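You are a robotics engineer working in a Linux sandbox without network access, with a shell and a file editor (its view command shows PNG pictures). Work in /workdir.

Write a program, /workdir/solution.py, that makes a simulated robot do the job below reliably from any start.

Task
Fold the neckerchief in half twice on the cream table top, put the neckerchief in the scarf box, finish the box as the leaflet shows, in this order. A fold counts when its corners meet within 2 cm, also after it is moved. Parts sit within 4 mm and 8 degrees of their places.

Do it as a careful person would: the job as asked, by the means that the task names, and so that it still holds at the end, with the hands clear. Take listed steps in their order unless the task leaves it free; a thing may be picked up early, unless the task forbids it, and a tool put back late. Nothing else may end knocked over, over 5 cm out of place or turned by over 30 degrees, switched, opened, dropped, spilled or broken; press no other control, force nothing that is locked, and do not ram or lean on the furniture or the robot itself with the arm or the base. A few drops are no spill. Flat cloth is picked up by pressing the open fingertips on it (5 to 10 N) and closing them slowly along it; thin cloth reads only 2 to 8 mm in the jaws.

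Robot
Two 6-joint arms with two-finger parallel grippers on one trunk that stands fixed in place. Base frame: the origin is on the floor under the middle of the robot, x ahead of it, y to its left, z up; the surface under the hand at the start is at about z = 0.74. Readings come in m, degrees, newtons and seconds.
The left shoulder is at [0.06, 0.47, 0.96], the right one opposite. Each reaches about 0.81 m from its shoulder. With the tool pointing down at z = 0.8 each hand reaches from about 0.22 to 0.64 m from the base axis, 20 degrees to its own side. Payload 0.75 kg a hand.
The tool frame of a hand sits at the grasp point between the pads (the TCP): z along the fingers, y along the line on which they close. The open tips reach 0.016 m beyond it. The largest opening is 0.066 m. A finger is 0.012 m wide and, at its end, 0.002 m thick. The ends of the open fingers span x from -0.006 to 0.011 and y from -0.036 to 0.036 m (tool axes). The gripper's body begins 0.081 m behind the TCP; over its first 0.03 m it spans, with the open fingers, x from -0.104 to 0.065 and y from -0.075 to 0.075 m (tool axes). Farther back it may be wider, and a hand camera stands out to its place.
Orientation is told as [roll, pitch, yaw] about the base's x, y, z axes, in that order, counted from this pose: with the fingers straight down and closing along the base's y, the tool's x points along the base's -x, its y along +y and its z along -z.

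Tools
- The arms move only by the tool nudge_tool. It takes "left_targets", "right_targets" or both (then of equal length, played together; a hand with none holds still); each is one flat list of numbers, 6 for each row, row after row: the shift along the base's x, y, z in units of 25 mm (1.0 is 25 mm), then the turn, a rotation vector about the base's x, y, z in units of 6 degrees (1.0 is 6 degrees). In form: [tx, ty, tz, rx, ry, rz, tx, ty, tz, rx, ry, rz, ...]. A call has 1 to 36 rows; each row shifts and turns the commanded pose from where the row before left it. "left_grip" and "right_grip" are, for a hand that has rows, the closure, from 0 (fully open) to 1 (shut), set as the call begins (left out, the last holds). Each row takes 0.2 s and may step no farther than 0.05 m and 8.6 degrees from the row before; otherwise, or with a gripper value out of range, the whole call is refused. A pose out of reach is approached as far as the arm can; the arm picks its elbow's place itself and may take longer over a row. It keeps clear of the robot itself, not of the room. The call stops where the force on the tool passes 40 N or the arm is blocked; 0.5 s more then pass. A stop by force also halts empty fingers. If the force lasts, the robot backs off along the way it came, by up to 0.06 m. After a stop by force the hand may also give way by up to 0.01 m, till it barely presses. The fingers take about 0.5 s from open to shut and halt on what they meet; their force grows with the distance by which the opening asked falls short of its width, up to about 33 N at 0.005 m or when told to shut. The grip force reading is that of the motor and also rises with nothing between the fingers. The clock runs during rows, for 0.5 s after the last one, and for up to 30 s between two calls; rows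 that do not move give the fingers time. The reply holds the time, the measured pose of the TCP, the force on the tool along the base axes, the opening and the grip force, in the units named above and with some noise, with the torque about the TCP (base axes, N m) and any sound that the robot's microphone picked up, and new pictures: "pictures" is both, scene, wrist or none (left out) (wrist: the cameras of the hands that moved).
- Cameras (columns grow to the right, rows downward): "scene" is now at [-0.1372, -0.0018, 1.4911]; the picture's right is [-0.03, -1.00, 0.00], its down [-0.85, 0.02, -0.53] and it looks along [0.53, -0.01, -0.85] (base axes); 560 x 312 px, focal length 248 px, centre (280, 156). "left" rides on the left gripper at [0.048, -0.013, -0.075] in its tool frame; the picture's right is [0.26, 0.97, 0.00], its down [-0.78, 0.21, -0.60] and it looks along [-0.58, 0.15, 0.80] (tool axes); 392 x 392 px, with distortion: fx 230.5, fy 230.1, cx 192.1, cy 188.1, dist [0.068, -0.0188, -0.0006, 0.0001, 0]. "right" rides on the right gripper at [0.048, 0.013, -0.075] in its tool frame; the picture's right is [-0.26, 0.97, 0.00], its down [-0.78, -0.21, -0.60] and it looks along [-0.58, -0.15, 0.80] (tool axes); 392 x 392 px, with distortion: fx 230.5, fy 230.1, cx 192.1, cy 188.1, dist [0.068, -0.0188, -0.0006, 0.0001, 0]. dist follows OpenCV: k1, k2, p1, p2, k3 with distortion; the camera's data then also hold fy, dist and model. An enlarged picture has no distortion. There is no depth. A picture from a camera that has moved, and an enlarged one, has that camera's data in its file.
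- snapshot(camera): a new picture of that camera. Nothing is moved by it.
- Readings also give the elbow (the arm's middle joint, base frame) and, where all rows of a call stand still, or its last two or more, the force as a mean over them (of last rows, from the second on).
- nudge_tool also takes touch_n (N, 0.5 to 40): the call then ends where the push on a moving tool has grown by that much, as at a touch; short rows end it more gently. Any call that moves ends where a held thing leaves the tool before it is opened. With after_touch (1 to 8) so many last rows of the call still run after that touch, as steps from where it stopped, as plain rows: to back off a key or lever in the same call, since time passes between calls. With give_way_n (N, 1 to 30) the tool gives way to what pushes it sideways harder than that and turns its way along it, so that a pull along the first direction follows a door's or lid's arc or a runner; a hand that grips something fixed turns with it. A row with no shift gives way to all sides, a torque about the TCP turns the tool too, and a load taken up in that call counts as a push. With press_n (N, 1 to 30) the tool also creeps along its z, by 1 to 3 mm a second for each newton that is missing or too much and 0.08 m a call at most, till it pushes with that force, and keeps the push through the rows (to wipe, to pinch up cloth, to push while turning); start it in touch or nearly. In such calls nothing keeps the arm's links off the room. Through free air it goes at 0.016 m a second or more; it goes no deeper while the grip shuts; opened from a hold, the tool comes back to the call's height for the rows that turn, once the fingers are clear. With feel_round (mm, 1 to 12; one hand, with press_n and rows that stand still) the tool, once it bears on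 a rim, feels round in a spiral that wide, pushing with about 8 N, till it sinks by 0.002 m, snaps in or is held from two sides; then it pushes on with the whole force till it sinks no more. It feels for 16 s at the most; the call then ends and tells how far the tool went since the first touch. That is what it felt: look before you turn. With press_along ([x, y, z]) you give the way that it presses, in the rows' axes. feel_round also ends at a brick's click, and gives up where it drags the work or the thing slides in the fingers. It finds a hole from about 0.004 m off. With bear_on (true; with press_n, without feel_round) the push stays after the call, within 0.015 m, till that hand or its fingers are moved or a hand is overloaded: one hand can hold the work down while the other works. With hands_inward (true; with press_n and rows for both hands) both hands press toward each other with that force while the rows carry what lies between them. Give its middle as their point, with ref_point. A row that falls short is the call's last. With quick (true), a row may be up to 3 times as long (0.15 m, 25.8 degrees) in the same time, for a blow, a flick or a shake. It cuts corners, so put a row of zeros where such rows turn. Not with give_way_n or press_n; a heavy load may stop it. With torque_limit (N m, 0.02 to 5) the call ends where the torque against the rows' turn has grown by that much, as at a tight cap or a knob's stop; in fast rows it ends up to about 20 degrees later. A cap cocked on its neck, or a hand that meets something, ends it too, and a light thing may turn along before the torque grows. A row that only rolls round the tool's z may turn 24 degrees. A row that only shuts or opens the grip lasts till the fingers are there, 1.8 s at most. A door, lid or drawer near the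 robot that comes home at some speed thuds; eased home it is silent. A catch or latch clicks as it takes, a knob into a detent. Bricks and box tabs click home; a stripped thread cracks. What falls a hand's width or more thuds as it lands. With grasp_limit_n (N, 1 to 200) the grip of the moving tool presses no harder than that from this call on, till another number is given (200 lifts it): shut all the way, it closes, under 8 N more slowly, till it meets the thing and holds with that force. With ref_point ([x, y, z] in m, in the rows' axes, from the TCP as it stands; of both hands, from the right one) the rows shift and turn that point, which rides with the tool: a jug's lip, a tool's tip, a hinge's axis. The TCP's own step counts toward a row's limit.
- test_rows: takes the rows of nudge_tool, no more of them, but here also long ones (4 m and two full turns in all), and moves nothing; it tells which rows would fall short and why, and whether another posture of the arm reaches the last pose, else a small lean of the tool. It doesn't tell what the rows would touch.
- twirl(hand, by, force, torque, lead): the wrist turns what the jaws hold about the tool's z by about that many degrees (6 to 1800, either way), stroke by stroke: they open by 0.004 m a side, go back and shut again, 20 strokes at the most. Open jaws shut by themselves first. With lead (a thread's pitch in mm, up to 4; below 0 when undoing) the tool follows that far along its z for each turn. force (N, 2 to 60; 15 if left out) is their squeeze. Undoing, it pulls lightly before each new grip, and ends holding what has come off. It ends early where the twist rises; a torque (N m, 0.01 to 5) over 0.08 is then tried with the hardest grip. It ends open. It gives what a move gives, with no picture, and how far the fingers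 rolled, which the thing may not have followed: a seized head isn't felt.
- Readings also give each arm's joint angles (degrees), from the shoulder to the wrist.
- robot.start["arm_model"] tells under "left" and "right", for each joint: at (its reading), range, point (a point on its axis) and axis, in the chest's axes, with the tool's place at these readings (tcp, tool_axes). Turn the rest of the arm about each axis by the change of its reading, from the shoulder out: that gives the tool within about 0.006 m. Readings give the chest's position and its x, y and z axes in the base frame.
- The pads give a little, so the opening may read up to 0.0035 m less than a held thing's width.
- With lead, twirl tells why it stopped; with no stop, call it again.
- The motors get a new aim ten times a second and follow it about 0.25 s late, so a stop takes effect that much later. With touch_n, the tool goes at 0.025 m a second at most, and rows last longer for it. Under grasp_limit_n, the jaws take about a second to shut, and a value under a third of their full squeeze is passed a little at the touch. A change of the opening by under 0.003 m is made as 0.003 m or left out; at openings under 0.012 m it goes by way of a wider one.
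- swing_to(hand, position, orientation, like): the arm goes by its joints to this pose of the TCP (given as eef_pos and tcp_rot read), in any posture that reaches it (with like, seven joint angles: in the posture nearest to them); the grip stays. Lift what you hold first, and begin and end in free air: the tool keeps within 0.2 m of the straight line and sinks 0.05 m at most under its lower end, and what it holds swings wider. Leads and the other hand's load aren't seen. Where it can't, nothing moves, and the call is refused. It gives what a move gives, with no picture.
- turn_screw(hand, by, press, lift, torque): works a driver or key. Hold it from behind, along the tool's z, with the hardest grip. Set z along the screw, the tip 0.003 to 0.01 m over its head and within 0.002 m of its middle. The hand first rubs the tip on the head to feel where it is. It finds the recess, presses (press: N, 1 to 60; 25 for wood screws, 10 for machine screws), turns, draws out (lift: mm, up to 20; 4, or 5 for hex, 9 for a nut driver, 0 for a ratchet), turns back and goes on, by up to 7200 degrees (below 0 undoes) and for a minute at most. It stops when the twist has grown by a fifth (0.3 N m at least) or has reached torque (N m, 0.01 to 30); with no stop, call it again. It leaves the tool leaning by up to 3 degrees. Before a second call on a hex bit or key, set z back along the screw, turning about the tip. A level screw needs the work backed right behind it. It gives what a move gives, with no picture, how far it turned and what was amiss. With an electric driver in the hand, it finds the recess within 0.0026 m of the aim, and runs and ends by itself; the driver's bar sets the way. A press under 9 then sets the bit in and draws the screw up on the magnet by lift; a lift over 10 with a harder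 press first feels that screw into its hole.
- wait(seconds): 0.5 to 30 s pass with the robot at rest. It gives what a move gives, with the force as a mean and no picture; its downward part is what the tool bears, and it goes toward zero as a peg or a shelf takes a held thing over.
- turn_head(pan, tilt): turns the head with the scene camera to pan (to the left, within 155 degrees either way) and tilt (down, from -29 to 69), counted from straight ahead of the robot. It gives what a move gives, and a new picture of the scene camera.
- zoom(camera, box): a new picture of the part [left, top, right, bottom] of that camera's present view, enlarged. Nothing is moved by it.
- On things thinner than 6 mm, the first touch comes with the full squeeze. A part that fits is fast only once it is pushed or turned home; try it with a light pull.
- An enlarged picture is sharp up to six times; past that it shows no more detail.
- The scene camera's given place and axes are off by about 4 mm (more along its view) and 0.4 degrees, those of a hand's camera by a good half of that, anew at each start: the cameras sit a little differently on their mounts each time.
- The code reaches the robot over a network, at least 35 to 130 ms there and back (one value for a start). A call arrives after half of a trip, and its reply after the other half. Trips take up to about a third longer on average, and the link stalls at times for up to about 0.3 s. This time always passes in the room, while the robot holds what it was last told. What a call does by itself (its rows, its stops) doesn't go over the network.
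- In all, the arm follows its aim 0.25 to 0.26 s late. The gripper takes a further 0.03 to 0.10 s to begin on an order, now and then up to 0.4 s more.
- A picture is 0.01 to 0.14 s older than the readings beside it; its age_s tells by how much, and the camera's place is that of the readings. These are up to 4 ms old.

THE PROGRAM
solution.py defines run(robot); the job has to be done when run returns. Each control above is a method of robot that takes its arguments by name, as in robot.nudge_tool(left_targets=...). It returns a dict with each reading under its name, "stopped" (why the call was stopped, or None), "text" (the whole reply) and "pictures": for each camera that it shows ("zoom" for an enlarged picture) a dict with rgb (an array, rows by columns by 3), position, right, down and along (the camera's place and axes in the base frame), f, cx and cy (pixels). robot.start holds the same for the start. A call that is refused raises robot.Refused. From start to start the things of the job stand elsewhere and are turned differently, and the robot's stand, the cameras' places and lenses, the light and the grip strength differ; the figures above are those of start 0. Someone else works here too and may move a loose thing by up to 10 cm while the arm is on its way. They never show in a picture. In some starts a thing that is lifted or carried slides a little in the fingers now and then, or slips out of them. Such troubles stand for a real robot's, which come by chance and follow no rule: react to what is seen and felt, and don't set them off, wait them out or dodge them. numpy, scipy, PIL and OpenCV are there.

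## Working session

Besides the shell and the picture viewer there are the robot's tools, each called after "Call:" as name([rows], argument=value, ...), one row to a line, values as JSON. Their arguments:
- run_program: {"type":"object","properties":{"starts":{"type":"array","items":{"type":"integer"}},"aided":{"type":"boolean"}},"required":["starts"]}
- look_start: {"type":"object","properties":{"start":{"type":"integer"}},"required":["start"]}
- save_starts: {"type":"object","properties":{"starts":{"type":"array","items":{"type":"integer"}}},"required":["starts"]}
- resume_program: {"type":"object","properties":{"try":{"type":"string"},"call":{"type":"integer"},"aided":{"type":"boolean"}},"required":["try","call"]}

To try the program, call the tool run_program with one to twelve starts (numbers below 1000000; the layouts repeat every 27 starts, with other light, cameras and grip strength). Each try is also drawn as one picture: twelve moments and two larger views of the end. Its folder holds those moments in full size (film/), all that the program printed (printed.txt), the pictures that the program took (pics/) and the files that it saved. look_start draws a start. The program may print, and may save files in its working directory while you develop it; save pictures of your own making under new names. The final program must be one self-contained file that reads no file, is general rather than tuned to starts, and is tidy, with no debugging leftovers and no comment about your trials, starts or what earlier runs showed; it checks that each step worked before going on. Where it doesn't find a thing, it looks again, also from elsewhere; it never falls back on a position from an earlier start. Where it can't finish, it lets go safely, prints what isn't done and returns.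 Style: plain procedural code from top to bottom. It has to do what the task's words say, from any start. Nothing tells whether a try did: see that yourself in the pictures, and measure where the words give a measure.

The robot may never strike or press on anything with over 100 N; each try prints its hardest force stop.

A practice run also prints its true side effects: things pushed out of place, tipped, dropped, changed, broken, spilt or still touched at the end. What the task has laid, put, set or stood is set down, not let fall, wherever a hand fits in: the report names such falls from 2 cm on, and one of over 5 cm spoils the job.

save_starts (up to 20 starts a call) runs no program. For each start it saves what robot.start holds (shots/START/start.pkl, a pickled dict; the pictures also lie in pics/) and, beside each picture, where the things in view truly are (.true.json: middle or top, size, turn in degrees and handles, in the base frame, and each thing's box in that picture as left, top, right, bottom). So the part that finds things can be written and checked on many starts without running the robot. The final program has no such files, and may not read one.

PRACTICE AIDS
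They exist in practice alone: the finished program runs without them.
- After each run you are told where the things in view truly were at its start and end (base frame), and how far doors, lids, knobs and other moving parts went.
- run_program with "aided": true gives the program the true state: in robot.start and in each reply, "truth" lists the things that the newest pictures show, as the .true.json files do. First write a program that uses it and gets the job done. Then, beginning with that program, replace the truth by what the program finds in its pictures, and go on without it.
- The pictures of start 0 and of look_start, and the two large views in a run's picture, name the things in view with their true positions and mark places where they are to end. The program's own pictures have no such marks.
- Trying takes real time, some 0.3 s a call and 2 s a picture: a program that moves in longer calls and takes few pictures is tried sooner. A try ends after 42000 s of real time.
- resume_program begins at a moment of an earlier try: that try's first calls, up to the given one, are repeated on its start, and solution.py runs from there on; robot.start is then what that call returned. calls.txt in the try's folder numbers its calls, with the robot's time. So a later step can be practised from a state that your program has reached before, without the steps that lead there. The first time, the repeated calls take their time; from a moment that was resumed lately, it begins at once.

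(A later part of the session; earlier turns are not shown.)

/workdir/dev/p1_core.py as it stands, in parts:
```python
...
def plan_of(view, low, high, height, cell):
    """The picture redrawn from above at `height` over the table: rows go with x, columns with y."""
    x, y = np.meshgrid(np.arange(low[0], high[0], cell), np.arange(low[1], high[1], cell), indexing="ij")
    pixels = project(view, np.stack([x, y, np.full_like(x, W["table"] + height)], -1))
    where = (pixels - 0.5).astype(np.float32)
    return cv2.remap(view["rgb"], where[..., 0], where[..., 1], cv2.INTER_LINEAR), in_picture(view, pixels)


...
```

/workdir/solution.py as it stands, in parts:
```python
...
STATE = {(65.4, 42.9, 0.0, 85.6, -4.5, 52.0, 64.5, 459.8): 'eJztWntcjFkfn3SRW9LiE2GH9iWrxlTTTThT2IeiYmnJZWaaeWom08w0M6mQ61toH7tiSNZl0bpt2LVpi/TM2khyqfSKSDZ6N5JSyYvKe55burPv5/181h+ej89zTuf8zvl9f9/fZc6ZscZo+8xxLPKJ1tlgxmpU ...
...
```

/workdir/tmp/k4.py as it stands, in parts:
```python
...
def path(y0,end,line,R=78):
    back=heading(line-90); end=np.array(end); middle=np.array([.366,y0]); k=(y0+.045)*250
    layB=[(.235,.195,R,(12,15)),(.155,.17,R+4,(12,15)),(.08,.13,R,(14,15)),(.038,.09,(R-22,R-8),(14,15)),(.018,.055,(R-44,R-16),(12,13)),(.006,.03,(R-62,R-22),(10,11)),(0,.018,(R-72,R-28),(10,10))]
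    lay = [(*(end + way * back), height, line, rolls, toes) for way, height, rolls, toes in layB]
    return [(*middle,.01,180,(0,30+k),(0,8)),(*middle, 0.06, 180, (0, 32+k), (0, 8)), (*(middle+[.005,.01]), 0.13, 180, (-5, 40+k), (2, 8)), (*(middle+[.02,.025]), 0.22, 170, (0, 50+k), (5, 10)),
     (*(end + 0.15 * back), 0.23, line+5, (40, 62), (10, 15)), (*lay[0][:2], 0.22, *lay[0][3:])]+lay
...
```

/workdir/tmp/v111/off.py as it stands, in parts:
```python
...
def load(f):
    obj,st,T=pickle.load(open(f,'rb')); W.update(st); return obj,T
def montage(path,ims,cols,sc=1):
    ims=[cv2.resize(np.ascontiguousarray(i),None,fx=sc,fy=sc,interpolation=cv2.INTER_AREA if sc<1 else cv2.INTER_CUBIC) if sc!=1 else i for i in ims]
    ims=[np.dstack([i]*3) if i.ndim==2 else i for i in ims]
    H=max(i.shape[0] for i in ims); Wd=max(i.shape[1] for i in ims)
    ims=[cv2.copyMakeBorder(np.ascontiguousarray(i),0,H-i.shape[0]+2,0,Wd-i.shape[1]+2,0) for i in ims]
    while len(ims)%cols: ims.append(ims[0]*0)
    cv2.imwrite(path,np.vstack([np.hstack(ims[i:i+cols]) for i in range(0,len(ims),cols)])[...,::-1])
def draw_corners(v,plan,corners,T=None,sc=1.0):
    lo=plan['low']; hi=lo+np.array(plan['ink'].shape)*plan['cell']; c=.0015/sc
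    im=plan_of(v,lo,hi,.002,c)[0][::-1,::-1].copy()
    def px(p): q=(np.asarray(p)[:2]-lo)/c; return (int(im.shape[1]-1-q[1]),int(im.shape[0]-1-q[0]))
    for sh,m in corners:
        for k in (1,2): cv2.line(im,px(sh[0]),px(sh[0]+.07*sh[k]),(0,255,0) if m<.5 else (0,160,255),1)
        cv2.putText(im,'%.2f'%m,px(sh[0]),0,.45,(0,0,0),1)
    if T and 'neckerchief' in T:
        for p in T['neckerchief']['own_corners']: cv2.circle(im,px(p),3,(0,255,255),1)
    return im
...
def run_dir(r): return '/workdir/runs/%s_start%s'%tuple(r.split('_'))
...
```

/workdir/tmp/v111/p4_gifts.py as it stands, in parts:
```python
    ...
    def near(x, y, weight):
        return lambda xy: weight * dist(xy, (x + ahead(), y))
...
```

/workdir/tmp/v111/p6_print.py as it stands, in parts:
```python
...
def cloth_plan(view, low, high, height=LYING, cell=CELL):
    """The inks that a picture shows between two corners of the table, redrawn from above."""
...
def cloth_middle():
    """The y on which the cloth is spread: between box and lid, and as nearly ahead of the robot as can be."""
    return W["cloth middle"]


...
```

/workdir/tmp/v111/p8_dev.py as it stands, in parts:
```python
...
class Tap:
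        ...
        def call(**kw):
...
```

```bash
cd /workdir; mkdir -p tmp/v116; cp dev/p*.py tmp/v116/; cat tmp/us.py; python3 tmp/us.py 111 | cut -c1-900
```

```text
import sys,glob,re
for d in sorted(glob.glob('/workdir/runs/%s_start*'%sys.argv[1]),key=lambda d:int(d.split('start')[1])):
    if len(sys.argv)>2 and d.split('start')[1] not in sys.argv[2:]: continue
    out=[]
    for l in open(d+'/log.txt'):
        p=l.split()
        if len(p)<3: continue
        k=p[2]
        if k=='STEP': out.append('\n   %s %s %s'%(p[0],p[1],p[3].replace('spread_','').upper()))
        elif k=='NODES': out.append('n%s/%s'%(p[3],p[4]))
        elif k=='HOLD': out.append(p[3][0]+('C' if p[4]=='corner' else 'b'))
        elif k=='lifted': out.append('w'+'/'.join('%d'%round(float(x)*1e4) for x in re.findall(r'[\d.]+',' '.join(p[3:]))))
        elif k=='TRAILED' and p[3]!='MEET': out.append('~')
        elif k=='MARK' and p[3]=='PC': out.append('PC')
        elif k=='taut': out.append('t%d'%float(re.findall(r'[\d.]+',l)[-1]))
        elif k=='edge': out.append('len%.2f'%float(p[4]))
        elif k in('TROUBLE','EXC') and 'not folded' not in l: out.append('!'+' '.join(p[3:])[:90])
        elif k=='!!': out.append('!!'+('slip' if 'left the tool' in l else 'force' if 'force' in l else 'short' if 'short' in l else ' '.join(p[3:])[:40]))
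        elif k=='close' and p[3]=='look' and float(p[-1])>=.6: out.append('cl%s'%p[-1])
        elif k in('laidA','laidB','BOXED','END') and p[3]=='MEET':
            n=re.findall(r'\((\d+),',l); out.append('%s[%s]'%(k,'/'.join(n) if k=='laidA' else p[-1]))
        elif k=='STATE' and p[3]=='MEET':
            n=re.findall(r'\((\d+),',l)
            if int(n[1])<50: out.append('S[%s/%s]'%('/'.join(n),p[-1]))
        elif k in('ONCE','TWICE'): out.append(k+str([round(float(x)) for x in re.findall(r'-?[\d.]+(?:e[+-]\d+)?|inf',l.split('[')[1].split(']')[0].replace('inf','999'))]).replace(' ',''))
        elif k=='LAID' and p[3]!='MEET': out.append('L')
        elif k=='CORNER' and float(re.findall(r'-?[\d.]+',l.split('[')[1])[0])>.5: out.append('c%s/%s'%(p[-2][1:],p[-1]))
        elif k=='HEMS': out.append('H'+'/'.join(x if x=='none' else '%.0f'%float(x) for x in p[3:]))
        elif k=='step': out.append('s%.0f'%float(p[3])+str([round(float(x)) for x in l.split('[')[1].split(']')[0].split()]).replace(' ',''))
        elif k=='DONE' and p[3]!='calibrate': out.append('DONE:'+p[3])
    print(d.split('/')[-1],' '.join(out))
111_start0 n0/0 
   222 #141 FROM_HEAP rb w30 n0/0 
   262 #163 FROM_HEAP rb w20 ~ lC w22 PC ~ rC w22 t292 L c.04/2 c.17/-60 L c.04/4 c.16/-58 L c.07/3 c.15/-59 n4/29 
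   420 #243 BY_EDGE w22/132 n4/30 
   464 #265 BY_EDGE cl0.82 n4/30 
   486 #273 BY_EDGE cl0.83 n4/30 
   509 #281 FROM_HEAP rC w126 n3/30 
   549 #304 BY_EDGE cl1.00 n3/30 
   571 #312 BY_EDGE cl1.08 n3/30 
   594 #320 BY_EDGE cl1.10 n3/30 
   616 #328 FROM_HEAP rC w20 ~ lC w22 PC ~ lC w32 ~ lC w20 PC ~ lC w22 t282 L L c.03/10 c.06/-1 n3/48 c.03/9 c.06/-1 
   856 #448 FIRST_FOLD w22/20 laidA[12/29] n2/21 S[11/30/399] ONCE[5,4,7] ONCE[3,-4,24] 
   913 #482 SECOND_FOLD s6[0,4] s7[-2,-3] s8[1,2] laidB[75] Hnone laidB[75] Hnone laidB[74] Hnone laidB[74] Hnone n1/9 S[5/15/75] TWICE[4,-4,2,16]
111_start1 n0/0 
   133 #81 FROM_HEAP rb w22 ~ ~ lC w22 PC ~ rC w22 t299 L c.02/4 c.06/11 n4/49 c.03/4 c.06/11 
   289 #157 FIRST_FOLD w22/22 laidA[16/49] n2/20 S[16/49/406] ONCE[12,9,18] ONCE[38,-3,31] 
   337 #184 BY_EDGE w27/23 len0.33 t301 n1/16 
   401 #215 BY_EDGE cl0.75 n1/16 
   422 #224 BY_EDGE cl0.74 n1/16 
   444 #233 FROM_HEAP lb w19 ~ ~ ~ ~ rb w20 PC ~ lC w22 PC ~ rC !!short ~ rb w22 PC ~ rC w22 t308 L c.03/2 c.26/9 L c.02/2 c.16/9 L c.02/3 c.17/10 n3/42 
   774 #385 BY_EDGE w22/19 len0.33 t318 n3/48 c.07/8 c.30/-2 
   852 #419 BY_EDGE w23/20 len0.33 t311 n3/47 c.24/2 
   930 #452 BY_EDGE w23/23 len0.33 t300 L c.08/11 c.10/3 n4/49 c.07/11 c.10/3 
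   994 #486 FIRST_FOLD w22/22 laidA[10/13] n2/21 S[9/13/393] ONCE[5,-4,6] ONCE[2,0,4]
111_start2 n1/1 
   216 #130 FROM_HEAP rC w23 ~ lb w22 PC ~ lC w22 t298 L c.01/4 c.05/4 n4/49 c.01/4 c.05/4 
   359 #208 FIRST_FOLD w21/23 laidA[12/21] n2/21 S[12/20/398] ONCE[8,1,11] ONCE[9,-2,14] 
   411 #242 SECOND_FOLD s7[0,0] laidB[42] Hnone laidB[42] Hnone laidB[53] Hnone laidB[48] Hnone n1/9 S[5/5/47] TWICE[-2,-2,-2,3] 
   526 #308 FROM_HEAP lC w21 ~ rC w22 PC ~ lC w20 t299 L c.01/6 c.04/7 n4/49 c.01/6 c.04/7 
   670 #385 FIRST_FOLD w22/22 laidA[14/21] n2/21 S[14/20/400] ONCE[5,1,6] ONCE[3,-1,9] 
   716 #412 SECOND_FOLD s9[1,4] s12[0,-1] laidB[45] Hnone laidB[44] Hnone laidB[59] Hnone laidB[55] Hnone n1/9 S[2/8/56] TWICE[-2,-1,-6,17] 
   840 #487 FROM_HEAP lC w23 ~ rC w23 PC ~ lC w22 t302 L c.02/7 c.02/6 n4/41 
   977 #557 BY_EDGE w23/29 len0.33 t282 L c.01/5 c.03/6 n3/47 c.01/5 c.03/6
111_start5 n0/0 
   179 #105 FROM_HEAP rb n0/0 
   195 #113 FROM_HEAP rb w22 ~ lC w25 PC ~ ~ ~ ~ ~ ~ ~ n0/0 
   406 #193 FROM_HEAP rb w96 n0/0 
   445 #216 FROM_HEAP w19 n0/0 
   493 #239 FROM_HEAP rb w22 ~ lC w19 PC ~ rC w22 t292 L c.08/5 c.14/-59 L c.09/5 c.20/-55 L c.08/5 c.21/-53 n4/26 
   657 #327 BY_EDGE w28/53 len0.26 t218 L L c.26/5 L c.13/6 n1/11 
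   746 #372 FROM_HEAP rb w22 ~ ~ ~ ~ lb w19 PC ~ rC w22 PC ~ lC ~ lC w22 PC ~ lC w28 n1/3
111_start6 n0/0 
   222 #149 FROM_HEAP rb w0 n0/0 
   258 #173 FROM_HEAP rb !!slip w0 n0/0 
   297 #197 FROM_HEAP rb w22 ~ ~ ~ ~ lC w26 ~ ~ n0/0 
   462 #263 FROM_HEAP w30 n0/0 
   508 #289 FROM_HEAP rb w34 n0/0 
   551 #313 FROM_HEAP rb w22 ~ lC w19 PC ~ ~ ~ rC w21 PC ~ rC w22 t331 L c.04/7 L c.04/7 L c.04/7 n3/40 
   813 #461 BY_EDGE w22/21 len0.33 t305 n4/49 c.10/8 c.13/10 
   893 #501 BY_EDGE w21/26 len0.33 t305 L c.05/6 c.07/8 n3/45 c.05/8 c.07/8 
   972 #538 BY_EDGE w22/22 len0.33 t302 n4/48 c.07/8 c.37/8
111_start8 !!force 
   183 #108 FETCH_CLOTH w24 n0/0 
   225 #131 FROM_HEAP rb w18 ~ lC w21 PC ~ rC !!short w24 t292 L c.03/7 c.03/2 n3/38 
   373 #209 BY_EDGE w30/36 len0.33 t299 n4/49 c.07/7 c.20/7 
   446 #239 BY_EDGE !!slip w0/24 n4/49 c.05/8 c.15/9 
   512 #267 BY_EDGE !!slip w0/24 n4/49 c.05/7 c.16/8 
   570 #289 FROM_HEAP rC w21 ~ lC w21 PC ~ lC w33 ~ lb w21 PC ~ ~ ~ lb w21 PC ~ lC w21 t299 L c.02/6 c.04/12 L c.01/6 c.04/13 L c.02/6 c.03/12 n3/48 c.02/6 c.04/12 
   914 #447 FIRST_FOLD w21/21 laidA[15/42] n2/21 S[15/41/400] ONCE[7,2,8] ONCE[10,-3,10] 
   961 #474 SECOND_FOLD s9[-2,2] s9[0,-2] laidB[36] Hnone laidB[40] Hnone laidB[43] Hnone laidB[44] Hnone n1/8 S[17/19/44] TWICE[-3,10,0,2]
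111_start9 n0/0 
   228 #134 FROM_HEAP rb w22 ~ ~ lC w22 PC ~ rC w24 t302 L c.03/7 c.08/6 n4/49 c.03/7 c.08/6 
   384 #215 FIRST_FOLD w22/22 laidA[12/19] n2/21 S[11/18/403] ONCE[6,-1,12] ONCE[8,5,7] 
   437 #249 SECOND_FOLD s7[-1,0] laidB[14] Hnone laidB[13] Hnone laidB[17] Hnone laidB[13] Hnone n1/9 S[1/1/12] TWICE[0,3,3,-3] 
   563 #322 BOX_SQUARE BOXED[24] DONE:fold_into_box DONE:pack_gifts END[22] DONE:close_box
111_start11 n1/2 
   217 #137 FROM_HEAP rC w24 ~ lb w24 PC ~ lC w24 t301 L c.04/5 c.20/5 L c.04/6 c.05/7 n3/48 c.04/5 c.05/7 
   375 #229 FIRST_FOLD w24/24 laidA[12/20] n2/21 S[13/21/401] ONCE[11,7,16] ONCE[8,-2,15] 
   424 #256 SECOND_FOLD s7[-1,-1] laidB[24] Hnone laidB[26] Hnone laidB[26] Hnone laidB[32] Hnone n1/9 S[13/13/32] TWICE[-3,5,-2,6] 
   544 #327 BOX_SQUARE 
   591 #353 FETCH_CLOTH w24 n0/0 S[30/43/74] 
   632 #376 FROM_HEAP w120 n0/0 S[22/35/81] 
   669 #397 FROM_HEAP rb w120 n0/0 S[24/33/82] 
   705 #420 FROM_HEAP rb w32 ~ ~ lC w20 PC ~ rC ~ rC w24 PC ~ lC w24 t300 L c.03/1 c.15/11 L c.03/0 c.16/11 L c.03/-1 c.13/10 n4/49 c.03/-1 c.13/10 
   961 #538 FROM_HEAP w20 n0/0
111_start18 n0/0 
   283 #187 FROM_HEAP rb w20 ~ ~ ~ ~ lb w20 PC ~ rC w24 PC ~ lC w20 t337 L c.03/9 L c.03/9 L c.03/8 n1/22 
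   537 #309 FROM_HEAP lC w20 ~ rb w31 ~ rC w24 PC ~ rC w24 t297 L c.05/7 c.12/5 n4/45 c.05/7 c.12/5 
   736 #410 BY_EDGE w20/20 len0.33 t300 L c.11/5 c.15/7 L c.18/5 L c.16/4 n2/32 
   835 #458 BY_EDGE !!slip w0/20 n2/32 
   878 #482 BY_EDGE w20/24 len0.29 t251 L L c.22/4 L c.19/3 n2/20 
   969 #535 FROM_HEAP rC w20 ~ lb w20 PC ~ lC !!short w20 t285 L c.14/4 c.26/9 L c.14/3 c.22/9 L c.20/4 c.24/8 n2/29
111_start20 n1/1 
   260 #164 FROM_HEAP rC w21 ~ lb w39 ~ lC w21 PC ~ lC w15 t334 L c.04/7 L c.04/5 L c.04/6 n2/26 
   471 #267 BY_EDGE w24/36 len0.27 t205 L c.05/5 L c.04/6 L c.05/6 n2/32 
   556 #308 BY_EDGE w21/24 len0.23 t185 L c.04/6 L c.05/6 L c.04/5 n2/31 
   647 #358 BY_EDGE w24/21 len0.33 t296 L c.09/12 L c.08/12 L c.10/13 n2/43 c.09/12 
   742 #410 FROM_HEAP lC w24 ~ rC w21 PC ~ lC w21 t300 L c.03/3 c.05/6 n4/49 c.03/3 c.05/6 
   881 #482 FIRST_FOLD w21/21 laidA[13/24] n2/21 S[13/24/398] ONCE[6,3,11] ONCE[9,-2,12] 
   927 #509 SECOND_FOLD s4[4,1] s4[-1,1] laidB[36] Hnone laidB[37] Hnone laidB[42] Hnone laidB[39] Hnone n1/9 S[10/32/39] TWICE[-4,18,3,-21]
111_start22 n1/0 
   138 #99 FROM_HEAP rC w22 ~ lb !!slip w0 ~ lb w22 PC ~ lC !!short w28 !!short ~ lb w22 PC ~ lC w22 t337 L c.05/11 c.05/5 n2/39 
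   454 #254 BY_EDGE w22/22 len0.33 t301 n4/49 c.10/9 c.10/7 
   545 #287 FIRST_FOLD cl0.73 n4/49 c.10/9 c.10/8 
   561 #297 FIRST_FOLD cl0.70 n4/49 
   576 #307 BY_EDGE w19/22 len0.33 t312 L c.07/7 c.09/10 n3/44 c.07/7 c.09/10 
   655 #345 FIRST_FOLD cl0.61 n3/44 c.07/7 c.09/10 
   671 #355 FIRST_FOLD cl0.60 n3/44 
   687 #365 BY_EDGE w22/22 len0.33 t297 n4/49 c.11/9 c.14/8 
   762 #410 BY_EDGE w22/22 len0.33 t316 L c.06/6 c.07/9 n3/38 
   865 #460 BY_EDGE w22/22 len0.33 t301 n3/48 c.13/8 c.15/9 
   966 #513 FROM_HEAP rC w22 ~ lC w22 PC ~ rC w37 ~ rb w19 PC ~ ~ rC w22 t282 L c.05/10 L c.06/9 L c.05/9 n1/18
111_start23 n1/1 
   168 #109 FROM_HEAP rb w20 ~ ~ ~ lC w34 ~ lC w22 PC ~ rC w22 t333 L c.02/4 c.04/9 n4/49 c.02/5 c.04/9 
   396 #224 FIRST_FOLD w23/22 laidA[8/13] n2/21 S[8/13/393] ONCE[5,-2,17] ONCE[6,2,10] 
   442 #251 SECOND_FOLD s8[-1,1] laidB[18] Hnone laidB[18] Hnone laidB[17] Hnone laidB[20] Hnone n1/8 S[5/9/20] TWICE[4,7,4,-6] 
   553 #315 BOX_SQUARE BOXED[11] DONE:fold_into_box !!nudge_tool stopped in row 5 (right hand) DONE:pack_gifts END[11] DONE:close_box
```

```bash
cd /workdir; grep -h "close look" runs/111_start{0,1,22}/log.txt | awk '$NF>0.3' | cut -c1-100; cat runs/111_start*/log.txt | grep "close look" | awk '{print int($NF*10)}' | sort -n | uniq -c | tr '\n' ';'; cat > tmp/cl.py <<'E'
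import sys; sys.path.insert(0,'/workdir/dev')
from off import *
ims=[]
for a in sys.argv[1:]:
    r,f=a.split(':'); (view,pv,xy),T=load(glob.glob(run_dir(r)+'/%s*.pkl'%f)[0])
    ims+=[cv2.resize(view['rgb'],(240,240))]+[plan_of(v,xy-.12,xy+.12,.002,.001)[0][::-1,::-1] for v in (view,pv)]
    c=cloth_plan(view,xy-.12,xy+.12); p=cloth_plan(pv,xy-.12,xy+.12)
    ims+=[cv2.resize((np.clip(q['ink']*100+128,0,255)*q['seen']).astype(np.uint8)[::-1,::-1],(240,240)) for q in (c,p)]
montage('/workdir/tmp/a.png',ims,5)
E
ls runs/111_start0/*close* | tail -12; ls runs/111_start22/*close* | sed -n 8,20p
```

```text
273 #164 close look right [-1.245  2.317] 0.38
480 #266 close look left [-1.647 -0.163] 0.82
503 #274 close look left [-1.615 -0.342] 0.83
565 #305 close look left [-1.663  0.073] 1.00
588 #313 close look left [-1.43  -0.076] 1.08
610 #321 close look left [-1.491 -0.14 ] 1.10
970 #526 close look left [ 6.241 -1.64 ] 0.54
414 #216 close look left [ 0.677 -0.773] 0.75
436 #225 close look left [-0.391 -0.765] 0.74
621 #301 close look right [-4.368 18.698] 0.32
555 #288 close look right [2.997 7.356] 0.73
571 #298 close look right [3.205 7.377] 0.70
666 #346 close look right [-0.806  5.286] 0.61
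682 #356 close look right [-0.68   4.917] 0.60
814 #411 close look right [-1.797 -0.602] 0.31
    146 0;     19 1;     22 2;      8 3;      3 4;      1 5;      2 6;      4 7;      2 8;      2 10;      1 11;runs/111_start0/313_close_right.pkl
runs/111_start0/321_close_left.pkl
runs/111_start0/321_close_right.pkl
runs/111_start0/329_close_right.pkl
runs/111_start0/346_close_left.pkl
runs/111_start0/372_close_left.pkl
runs/111_start0/392_close_left.pkl
runs/111_start0/411_close_left.pkl
runs/111_start0/449_close_left.pkl
runs/111_start0/449_close_right.pkl
runs/111_start0/483_close_right.pkl
runs/111_start0/526_close_left.pkl
runs/111_start22/255_close_right.pkl
runs/111_start22/288_close_left.pkl
runs/111_start22/288_close_right.pkl
runs/111_start22/298_close_left.pkl
runs/111_start22/298_close_right.pkl
runs/111_start22/308_close_left.pkl
runs/111_start22/308_close_right.pkl
runs/111_start22/346_close_left.pkl
runs/111_start22/346_close_right.pkl
runs/111_start22/356_close_left.pkl
runs/111_start22/356_close_right.pkl
runs/111_start22/366_close_left.pkl
runs/111_start22/366_close_right.pkl
```

```bash
cd /workdir; python3 tmp/cl.py 111_0:266_close_left 111_1:216_close_left 111_22:288_close_right 111_1:301_close_right
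```

```text
(no output)
```

View /workdir/tmp/a.png

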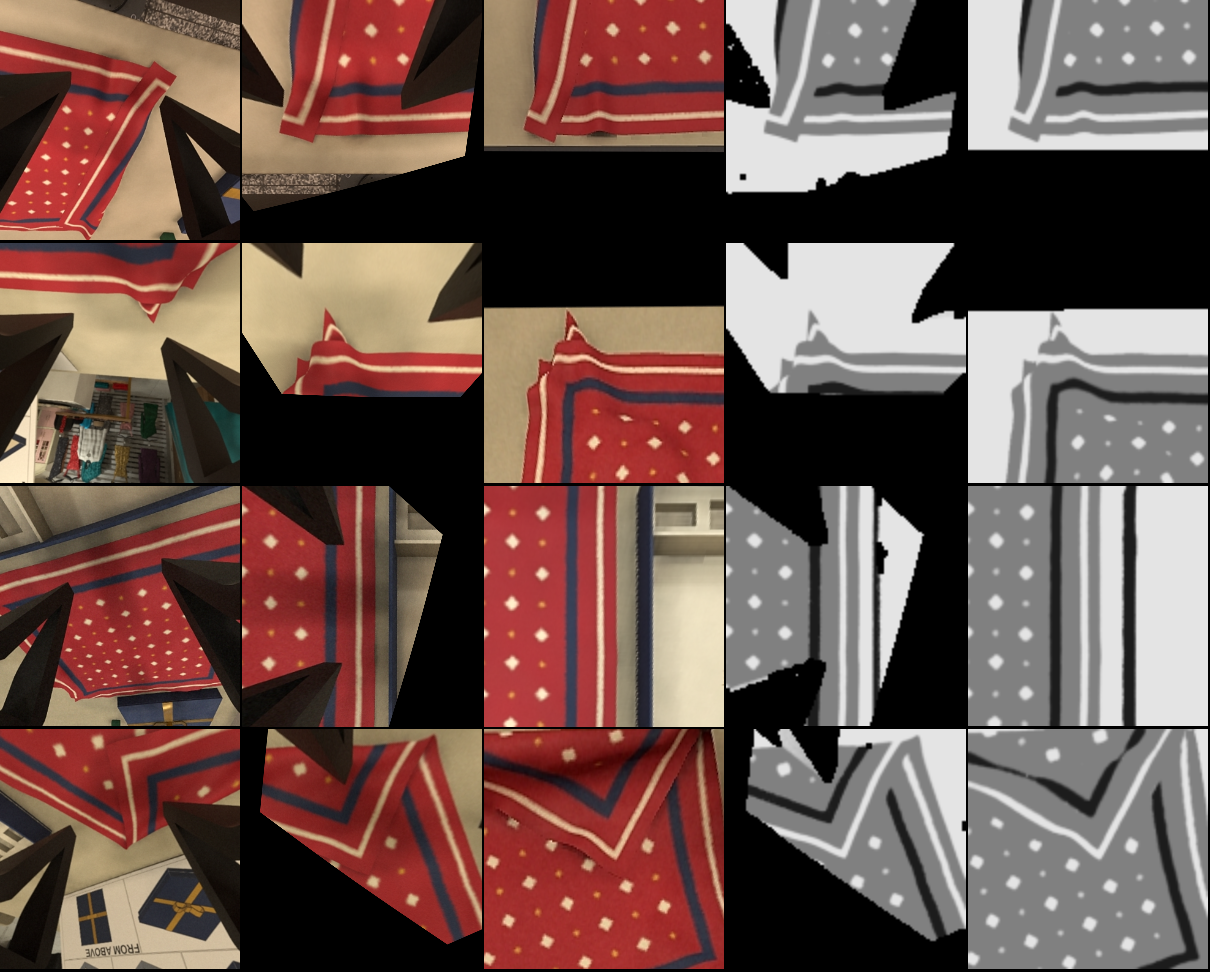

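```bash
cd /workdir; cat tmp/states.py; cat > tmp/ld.py <<'E'
import sys; sys.path.insert(0,'/workdir/dev')
from off import *
# ld.py cols scale RUN_S:call[:kind] ... : plan of the last dump of that kind at or before the call
ims=[]
for a in sys.argv[3:]:
    r,c,*k=a.split(':'); k=k[0] if k else 'laid'
    F=sorted((int(f.split('/')[-1].split('_')[0]),f) for f in glob.glob(run_dir(r)+'/[0-9]*_%s.pkl'%k)); n,f=[x for x in F if x[0]<=int(c)][-1]
    v,T=load(f); v=v[0] if isinstance(v,tuple) else v; m=cloth_middle(); cell=.002/float(sys.argv[2])
    im=plan_of(v,(.19,m-.27),(.69,m+.27),.002,cell)[0][::-1,::-1].copy(); cv2.putText(im,'%s %d'%(r,n),(2,12),0,.4,(0,0,0),1); ims.append(im)
montage('/workdir/tmp/a.png',ims,int(sys.argv[1]))
E
python3 tmp/ld.py 5 1 111_0:243 111_5:327 111_6:461 111_18:309 111_20:267 111_22:254 111_22:9999 111_18:9999 111_8:209 111_2:557 111_0:243:state 111_5:327:state 111_6:461:state 111_18:309:state 111_20:267:state 111_22:254:state 111_22:9999:state 111_18:9999:state 111_8:209:state 111_2:557:state
```

```text
import sys; sys.path.insert(0,'/workdir/dev')
from off import *
# usage: states.py cols scale run_start:call ...
ims=[]
for a in sys.argv[3:]:
    d,calls=a.split(':'); d=glob.glob('/workdir/runs/'+d.replace('_','_start'))[0]
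    F=sorted(glob.glob(d+'/*_state.pkl')+glob.glob(d+'/*_boxed.pkl'),key=lambda f:int(f.split('/')[-1].split('_')[0]))
    F=[f for f in F if 'mark' not in f]
    for c in calls.split(','):
        f=F[int(c[1:])] if c[0]=='i' else [f for f in F if int(f.split('/')[-1].split('_')[0])==int(c)][0]
        v,T=load(f); y=cloth_middle(); plan=cloth_plan(v,np.array([.2,y-.3]),np.array([.72,y+.3]))
        im=draw_corners(v,plan,[],T,float(sys.argv[2])); cv2.putText(im,a.split(':')[0]+' '+f.split('/')[-1][:-10],(3,14),0,.45,(0,0,255),1); ims.append(im)
montage('/workdir/tmp/a.png',ims,int(sys.argv[1]))
```

View /workdir/tmp/a.png

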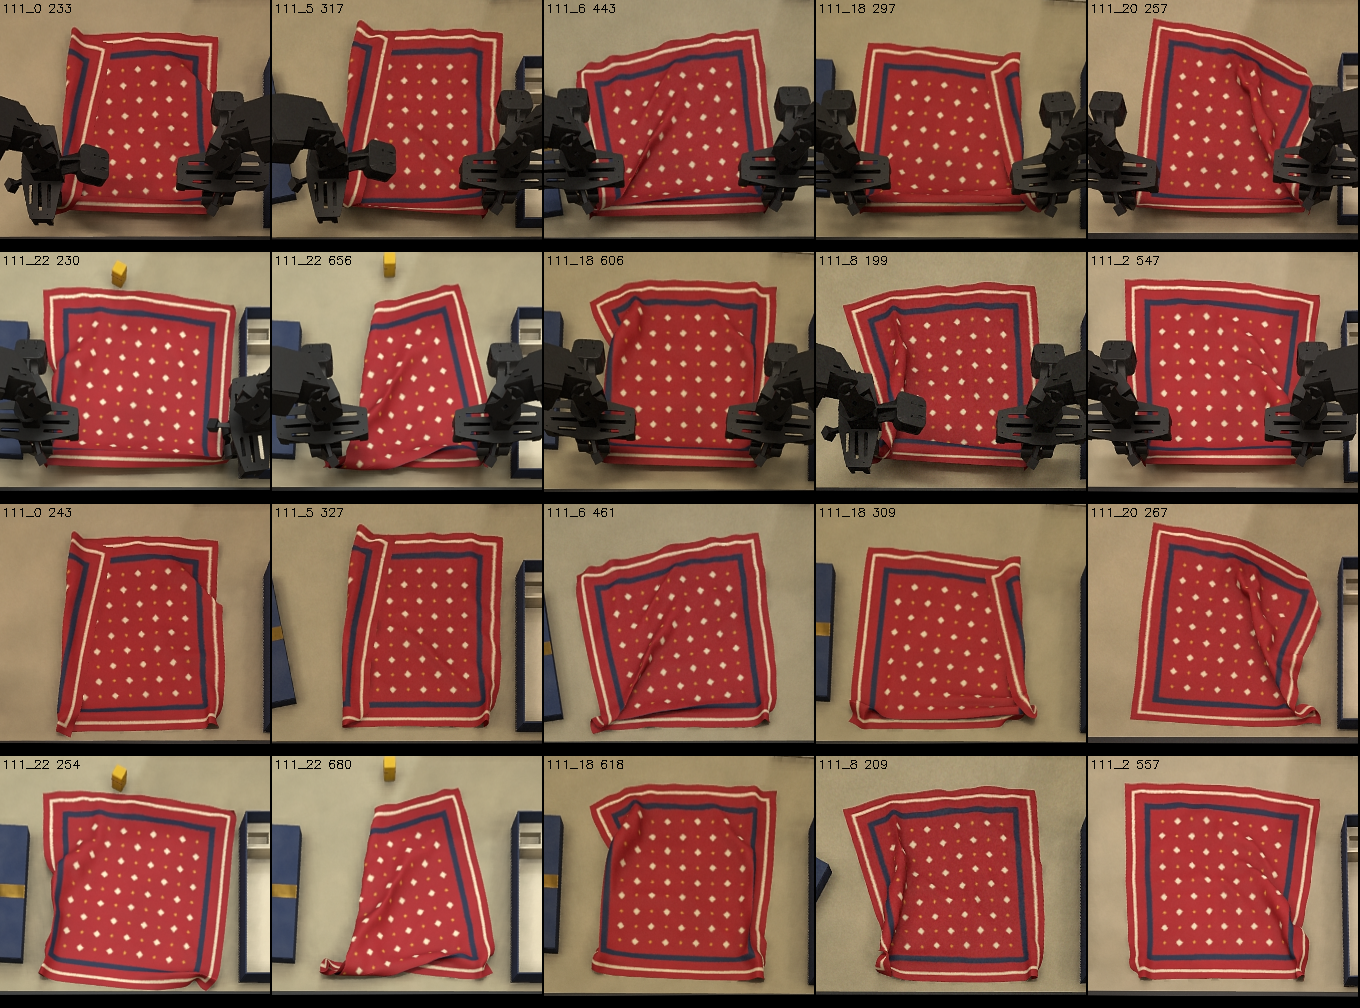

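```bash
cd /workdir; cat > tmp/f1.py <<'E'
import sys,glob,re,numpy as np
np.set_printoptions(precision=0,suppress=True,linewidth=200)
def cs(l): return np.array([float(x) for x in l.split('[')[1].split(']')[0].split()]).reshape(4,3)*1000-[0,0,740]
for d in sorted(glob.glob('/workdir/runs/%s_start*'%sys.argv[1]),key=lambda d:int(d.split('start')[1])):
    L=open(d+'/log.txt').read().split('\n'); last=None
    for i,l in enumerate(L):
        p=l.split()
        if len(p)<4: continue
        if p[2]=='STATE' and p[3]!='MEET': last=cs(l)
        if p[2]=='STEP' and p[3]=='first_fold': flat=last
        if p[2]=='laidA' and p[3]!='MEET':
            nxt=next(cs(m) for m in L[i:] if ' STATE [' in m) if any(' STATE [' in m for m in L[i:]) else cs(l)
            far=np.argsort(-flat[:,0])[:2]; far=far[np.argsort(-flat[far,1])]; near=[k for k in np.argsort(-flat[:,1]) if k not in far]
            print(d.split('start')[1],p[0],'flat z far',flat[far,2],'near',flat[near,2],'| top-bottom L',nxt[far[0]]-nxt[near[0]],'R',nxt[far[1]]-nxt[near[1]],'ztop',nxt[far,2],'ids',far,near)
E
python3 tmp/f1.py 111; for s in 0 5 6 8 18 20 22 23 9 1 2; do echo -n "$s: "; grep -E "HOLD|taut" runs/111_start$s/log.txt | grep -B2 taut | grep -v "^--" | awk '{ if ($3=="HOLD") printf "%s%s tw%s ", substr($4,1,1), ($5=="corner"?"C":"b"), $NF; else printf "t%d | ", $NF }'; echo; done
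```

```text
0 900 flat z far [ 1. 20.] near [1. 1.] | top-bottom L [-11.   0.   0.] R [-17.  14.  20.] ztop [ 1. 21.] ids [2 3] [np.int64(1), np.int64(0)]
1 328 flat z far [1. 1.] near [1. 1.] | top-bottom L [-48.  10.  -1.] R [-11.  12.   1.] ztop [2. 2.] ids [3 2] [np.int64(0), np.int64(1)]
1 1039 flat z far [1. 9.] near [1. 1.] | top-bottom L [-9.  0. -2.] R [-9.  4.  8.] ztop [ 3. 11.] ids [1 2] [np.int64(0), np.int64(3)]
2 402 flat z far [ 1. 10.] near [1. 1.] | top-bottom L [-10.   1.   6.] R [-16.   9.   9.] ztop [ 7. 12.] ids [0 3] [np.int64(1), np.int64(2)]
2 708 flat z far [ 5. 11.] near [1. 1.] | top-bottom L [-12.   2.   6.] R [-13.  11.  11.] ztop [ 7. 13.] ids [0 3] [np.int64(1), np.int64(2)]
8 952 flat z far [ 2. 16.] near [1. 1.] | top-bottom L [-13.   6.   5.] R [-28.  24.  17.] ztop [ 6. 18.] ids [2 3] [np.int64(1), np.int64(0)]
9 428 flat z far [2. 1.] near [3. 1.] | top-bottom L [-14. -10.   6.] R [-10.  -5.  -1.] ztop [7. 1.] ids [3 2] [np.int64(0), np.int64(1)]
11 415 flat z far [1. 1.] near [1. 1.] | top-bottom L [-12.   5.   1.] R [-15.  14.   3.] ztop [2. 4.] ids [0 3] [np.int64(1), np.int64(2)]
20 918 flat z far [ 1. 15.] near [1. 2.] | top-bottom L [-13.   2.  -3.] R [-15.   9.  16.] ztop [ 2. 17.] ids [0 3] [np.int64(1), np.int64(2)]
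23 433 flat z far [1. 1.] near [2. 1.] | top-bottom L [-12.  -3.   2.] R [-7. -2.  4.] ztop [3. 5.] ids [1 2] [np.int64(0), np.int64(3)]
0: lC tw-45 rC tw-45 t292 | lC tw53 lC tw44 t282 | 
5: lC tw-43 rC tw-45 t292 | t218 | 
6: rC tw-49 rC tw-45 t331 | t305 | t305 | t302 | 
8: lC tw-46 rC tw-46 t292 | t299 | lb tw-2 lC tw43 t299 | 
18: rC tw-40 lC tw45 t337 | rC tw-44 rC tw-43 t297 | t300 | t251 | lb tw0 lC tw42 t285 | 
20: lC tw46 lC tw41 t334 | t205 | t185 | t296 | rC tw-45 lC tw42 t0 | 
22: lb tw28 lC tw43 t337 | t0 | t312 | t297 | t316 | t301 | rb tw-1 rC tw-44 t282 | 
23: lC tw-48 rC tw-42 t333 | 
9: lC tw46 rC tw-44 t302 | 
1: lC tw47 rC tw-41 t0 | t301 | rb tw-1 rC tw-40 t308 | t318 | t311 | t300 | 
2: lb tw-1 lC tw44 t298 | rC tw-45 lC tw44 t299 | rC tw-45 lC tw44 t302 | t282 | 
```

```bash
cd /workdir; python3 - <<'E'
import sys; sys.path.insert(0,'/workdir/dev')
from off import *
ims=[]
for r,a,b in (('111_5',0,8),('111_6',0,6),('111_18',0,4),('111_23',0,3),('111_1',3,6)):
    F=sorted(glob.glob(run_dir(r)+'/[0-9]*_trail.pkl'))[a:b]
    for f in F:
        v,T=load(f); m=cloth_middle()
        im=plan_of(v,(.19,m-.25),(.62,m+.25),.002,.002)[0][::-1,::-1].copy(); cv2.putText(im,'%s %s'%(r,f.split('/')[-1][:3]),(2,12),0,.4,(0,0,0),1)
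        for p in T['neckerchief']['own_corners']: cv2.circle(im,(int((m+.25-p[1])/.002),int((.62-p[0])/.002)),3,(0,255,255),1)
        ims.append(im)
montage('/workdir/tmp/a.png',ims,6)
E
```

```text
(no output)
```

View /workdir/tmp/a.png

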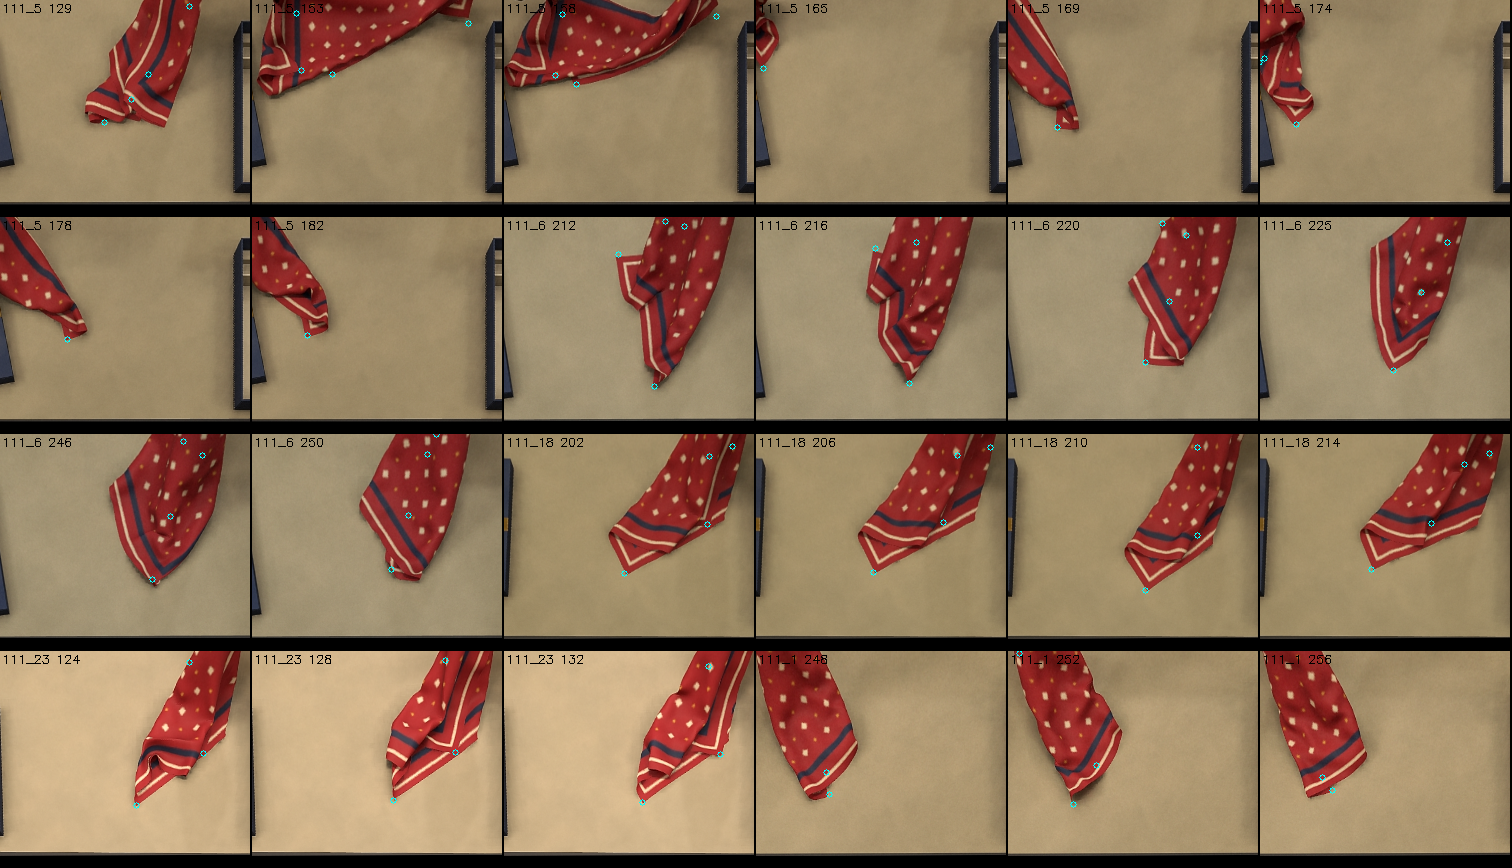

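```bash
cd /workdir; cat > tmp/f2.py <<'E'
import sys,glob,re,numpy as np
def cs(l): return np.array([float(x) for x in l.split('[')[1].split(']')[0].split()]).reshape(4,3)*1000-[0,0,740]
for d in sorted(glob.glob('/workdir/runs/%s_start*'%sys.argv[1]),key=lambda d:int(d.split('start')[1])):
    L=open(d+'/log.txt').read().split('\n'); out=[]; last=None
    for i,l in enumerate(L):
        p=l.split()
        if len(p)<4: continue
        if p[2] in('STATE','TRAILED') and p[3]!='MEET':
            last=cs(l)
            if p[2]=='STATE' and float(p[-1])>.8:
                c=last; far=np.argsort(-c[:,0])[:2]; far=far[np.argsort(-c[far,1])]; out.append('[%d:%d %d:%d]'%(far[0],c[far[0],2],far[1],c[far[1],2]))
            elif p[2]=='STATE' and not out: out.append('z0'+str(last[:,2].astype(int)).replace(' ',',').replace(',,',','))
        if p[2]=='HOLD' and last is not None:
            xy=np.array([float(x) for x in l.split('[')[1].split(']')[0].split()])*1000; dd=np.linalg.norm(last[:,:2]-xy,axis=1); k=dd.argmin()
            out.append('%s%s%d%s'%(p[3][0],'C' if p[4]=='corner' else 'b',k,'' if p[4]=='corner' else '(%d)'%dd[k]))
        if p[2]=='STEP' and p[3] in('spread_by_edge','first_fold'): out.append(p[3][-4:].upper())
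    print(d.split('start')[1],' '.join(out))
E
python3 tmp/f2.py 111
```

```text
0 z0[1,1,1,1] rb2(33) rb2(66) lC1 rC0 EDGE EDGE EDGE rC0 EDGE EDGE EDGE rC0 lC2 lC1 lC2 lC3 [2:1 3:20] FOLD
1 z0[1,1,1,1] rb2(65) lC0 rC1 [3:1 2:1] FOLD EDGE EDGE EDGE lb3(135) rb2(29) lC0 rC1 rb2(77) rC3 [1:1 2:4] EDGE [1:1 2:4] EDGE [1:1 2:9] EDGE [1:1 2:9] FOLD
2 z0[1,1,1,2] rC2 lb0(82) lC1 [0:1 3:10] FOLD lC1 rC2 lC1 [0:5 3:11] FOLD lC2 rC2 lC3 [0:5 3:8] EDGE [0:5 3:9]
5 z0[1,1,1,1] rb2(41) rb2(51) lC3 rb0(45) rb0(81) lC3 rC2 EDGE rb1(73) lb2(52) rC0 lC3 lC1 lC1
6 z0[1,1,1,1] rb2(24) rb1(57) rb3(63) lC1 rb1(18) rb0(32) lC2 rC0 rC3 [1:1 0:1] EDGE [1:1 0:1] EDGE [1:1 0:1] EDGE [1:2 0:1]
8 z0[1,1,1,1] rb3(71) lC1 rC0 [2:4 3:1] EDGE [2:1 3:1] EDGE [2:2 3:1] EDGE [2:2 3:1] rC0 lC2 lC3 lb2(36) lb2(42) lC1 [2:2 3:16] FOLD
9 z0[4,1,1,1] rb2(48) lC0 rC1 [3:2 2:1] FOLD
11 z0[1,1,1,1] rC2 lb0(54) lC1 [0:1 3:1] FOLD rb1(96) rb3(74) lC2 rC0 rC1 lC0 [3:1 2:9]
18 z0[1,1,1,1] rb2(34) lb0(47) rC3 lC2 lC1 rb3(20) rC3 rC2 [0:1 3:8] EDGE [0:1 3:8] EDGE [0:1 3:8] EDGE rC2 lb0(74) lC1 [0:1 3:12]
20 z0[3,1,1,1] rC2 lb0(71) lC0 lC3 EDGE EDGE EDGE [1:12 2:1] lC0 rC2 lC1 [0:1 3:15] FOLD
22 z0[1,1,1,1] rC2 lb0(62) lb0(88) lC1 lb0(43) lC3 [0:1 3:10] EDGE [0:6 3:9] FOLD [0:6 3:9] FOLD [0:6 3:9] EDGE [0:6 3:10] FOLD [0:6 3:10] FOLD [0:6 3:10] EDGE [0:9 3:9] EDGE [0:5 3:12] EDGE [0:8 3:9] rC2 lC0 rC1 rb2(53) rC1
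23 z0[1,1,1,1] rb2(78) lC0 lC0 rC3 [1:1 2:1] FOLD
```

```bash
cd /workdir; for s in 0 5 6 8 18 20 22 23 9 1 2; do grep -E " taut " runs/111_start$s/log.txt | head -4 | sed "s/^/$s: /; s/\.[0-9]*//g; s/  */ /g"; done | cut -c1-100
```

```text
0: 380 #219 taut [238 251 262 273 283 291 295 292]
0: 828 #429 taut [246 258 272 282 285 282]
5: 616 #303 taut [242 254 264 272 284 290 294 292]
5: 706 #348 taut [175 188 199 210 217 219 218]
6: 772 #429 taut [236 249 261 272 285 296 309 319 331]
6: 873 #488 taut [256 268 282 295 305 306 305]
6: 953 #522 taut [266 277 289 301 307 309 305]
6: 1024 #558 taut [266 279 290 302 307 302]
8: 356 #195 taut [242 254 265 276 283 289 294 292]
8: 426 #228 taut [262 277 288 299 301 299]
8: 874 #423 taut [241 254 267 278 291 299 300 299]
18: 497 #283 taut [248 259 270 282 294 304 315 323 329 337]
18: 720 #394 taut [238 250 264 276 288 298 301 297]
18: 794 #432 taut [244 255 267 280 293 302 305 300]
18: 928 #509 taut [219 231 245 252 255 251]
20: 431 #243 taut [240 252 263 275 289 300 312 324 334]
20: 516 #284 taut [195 205 211 205]
20: 607 #334 taut [153 166 177 186 187 185]
20: 702 #386 taut [233 245 258 271 284 296 302 296]
22: 437 #226 taut [240 253 264 277 288 301 314 325 337]
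22: 524 #274 taut [268 281 293 301 303 301 ]
22: 637 #329 taut [253 264 278 289 302 314 319 312]
22: 742 #385 taut [246 260 273 286 297 302 297]
23: 380 #210 taut [242 254 264 277 289 301 313 324 333]
9: 367 #201 taut [245 257 268 281 294 303 305 302]
1: 272 #143 taut [242 254 265 278 289 299 300 299 ]
1: 381 #204 taut [269 282 293 301 303 301]
1: 734 #361 taut [240 253 264 277 289 298 306 312 308]
1: 832 #408 taut [251 263 275 287 300 311 318 320 318]
2: 342 #194 taut [239 251 264 275 287 299 304 298]
2: 654 #371 taut [240 252 265 277 289 299 303 299]
2: 960 #543 taut [245 258 270 281 292 302 305 302]
2: 1037 #584 taut [249 261 273 284 289 282]
```

```bash
cd /workdir; grep -h -E "IN BOX|BOXED MEET" runs/111_start*/log.txt runs/10[0-3]_start*/log.txt | cut -c1-120; grep -n "follow_edge\|far_corners_clean\|\"curled\"\|W\[\"middle\"\]" dev/p*.py | cut -c1-140; grep -n -A12 "^def unload" dev/p4_gifts.py; grep -n -A32 "^def clear_the_table" dev/p4_gifts.py
```

```text
588 #332 IN BOX [ 4.253 -3.56 ] 7 0.21362261669953977 [-11.132 -14.358] 5.883058766709581
599 #341 IN BOX [3.675 6.701] 9 0.256646942800789 [-3.007 -1.327] 4.415823168989192
599 #342 BOXED MEET [(5, 3, 2), (7, 1, 0)] max 11
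598 #339 IN BOX [12.698 -3.13 ] 7 0.20752136752136752 [-21.749 -22.219] 2.4958773314258735
610 #348 IN BOX [ 8.105 15.445] 8 0.25199211045364894 [-7.074 -0.62 ] -1.3526879848554074
610 #349 BOXED MEET [(6, 2, 1), (8, 1, 0)] max 24
610 #356 BOXED MEET [(4, 1, 0), (5, 2, 0)] max 10
608 #354 IN BOX [-0.636  8.402] 9 0.2621170282708744 [  9.635 -22.099] -9.392957389858424
631 #376 IN BOX [1.704 5.095] 8 0.25940828402366867 [ 5.966 -9.566] 1.2971781562034437
631 #377 BOXED MEET [(4, 3, 2), (5, 2, 1)] max 10
602 #350 IN BOX [-1.547 -3.632] 8 0.2267981591058514 [-17.577 -15.969] 1.3114041786556072
613 #361 IN BOX [-1.84   8.721] 9 0.2591190006574622 [-3.888 -0.437] -1.7359571853505997
613 #362 BOXED MEET [(5, 1, 0), (6, 3, 0)] max 12
dev/p2_calib.py:167:    W["middle"] = W["box"][1] + 0.385
dev/p2_calib.py:173:    red, blue, light = colour(view, plan_of(view, (0.2, W["middle"] - 0.2), (0.3, W["middle"] + 0.3), 0.0, 0.004)[0])
dev/p3_see.py:87:    return W["middle"]
dev/p6_print.py:137:def follow_edge(plan, sheet):
dev/p7_cloth.py:336:def far_corners_clean(plan, corners):
dev/p7_cloth.py:370:        W["curled"] = not far_corners_clean(plan, find_corners(plan, 0.3))
dev/p7_cloth.py:371:        if not W["curled"]:
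dev/p7c_job.py:7:    holds = [(CORNER_HOLD[0], corner)] + follow_edge(plan, corner)
dev/p7c_job.py:151:    curled, weary = W.pop("curled", False) and spread, done.count(spread_from_heap) + done.count(spread_by_edge) > 7
dev/p7c_job.py:152:    spots = middle_spots(plan, edges) if fresh(first_fold) and spread and (far_corners_clean(plan, found) or weary) else 
95:def unload():
96-    """Sets down, straight under the hands, a gift or the lid that they still hold."""
97-    for hand in HANDS:
98-        if opening(hand) > 0.015 and W["reply"][hand + "_gripper_force"] > 5:
99-            sink(hand, shifted(pose(hand), UP * (W["table"] + 0.008 - tips(hand)[2])), 3)
100-            release(hand)
101-
102-
103-def over_all(hand, goal, **options):
104-    """Takes the empty hand to a pose by a way that passes over everything on the table."""
105-    for T in (pose(hand), goal):
106-        short = W["table"] + 0.11 - apply(T, [0, 0, TIP])[2]
107-        high = shifted(T, UP * short)
326:def clear_the_table():
327-    """Moves the gifts that stand where the cloth is to be spread to one side."""
328-    stays = []
329-    for attempt in range(14):
330-        survey()
331-        inside = [name for name, xy in W["gifts"].items() if in_cloth_zone(xy) and stays.count(name) < 2]
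332-        if not inside:
333-            return
334-        name = min(inside, key=lambda name: (stays.count(name), W["gifts"][name][0]))
335-        gift = locate_gift(name)
336-        hands = [] if gift is None else sorted(HANDS, key=lambda hand: any_grip(hand, gift)[1] + 1.5 * (hand == "left"))
337-        if not any(move_gift(hand, gift, lambda xy: np.inf if in_cloth_zone(xy, 0.03) else
338-                             3 * dist(xy, gift["place"][:2]) + 20 * max(dist(xy, shoulder(hand)[:2]) - 0.53, 0)) for hand in hands):
339-            stays.append(name)
340-
341-
342-def pocket_place(name):
343-    return np.r_[apply(flat_frame(W["box"]), [POCKET_ROW, GIFTS[name][3], 0])[:2], W["box"][2] + 90]
344-
345-
346-def push_home(hand, held, goal, rim, home):
347-    """Sets what the hand holds over its seat, whose rim and floor are at these heights, and pushes it in."""
348-    def height():
349-        return (pose(hand) @ held)[2, 3] - W["table"]
350-
351-    def seat(height):
352-        return flat_frame(goal, height) @ np.linalg.inv(held)
353-
354-    def off(tag):  # DEV
355-        T = np.linalg.inv(flat_frame(goal)) @ pose(hand) @ held  # DEV
356-        note(tag, T[:3, 3] * 1000, np.degrees(turn_of(T[:3, :3])), W["reply"][hand + "_ft_force"], opening(hand))  # DEV
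357-    for room in (0.022, 0.015, 0.009):
358-        glide({hand: [seat(min(rim + room, height() - 0.002))]}, step=0.008, rest=1)
```

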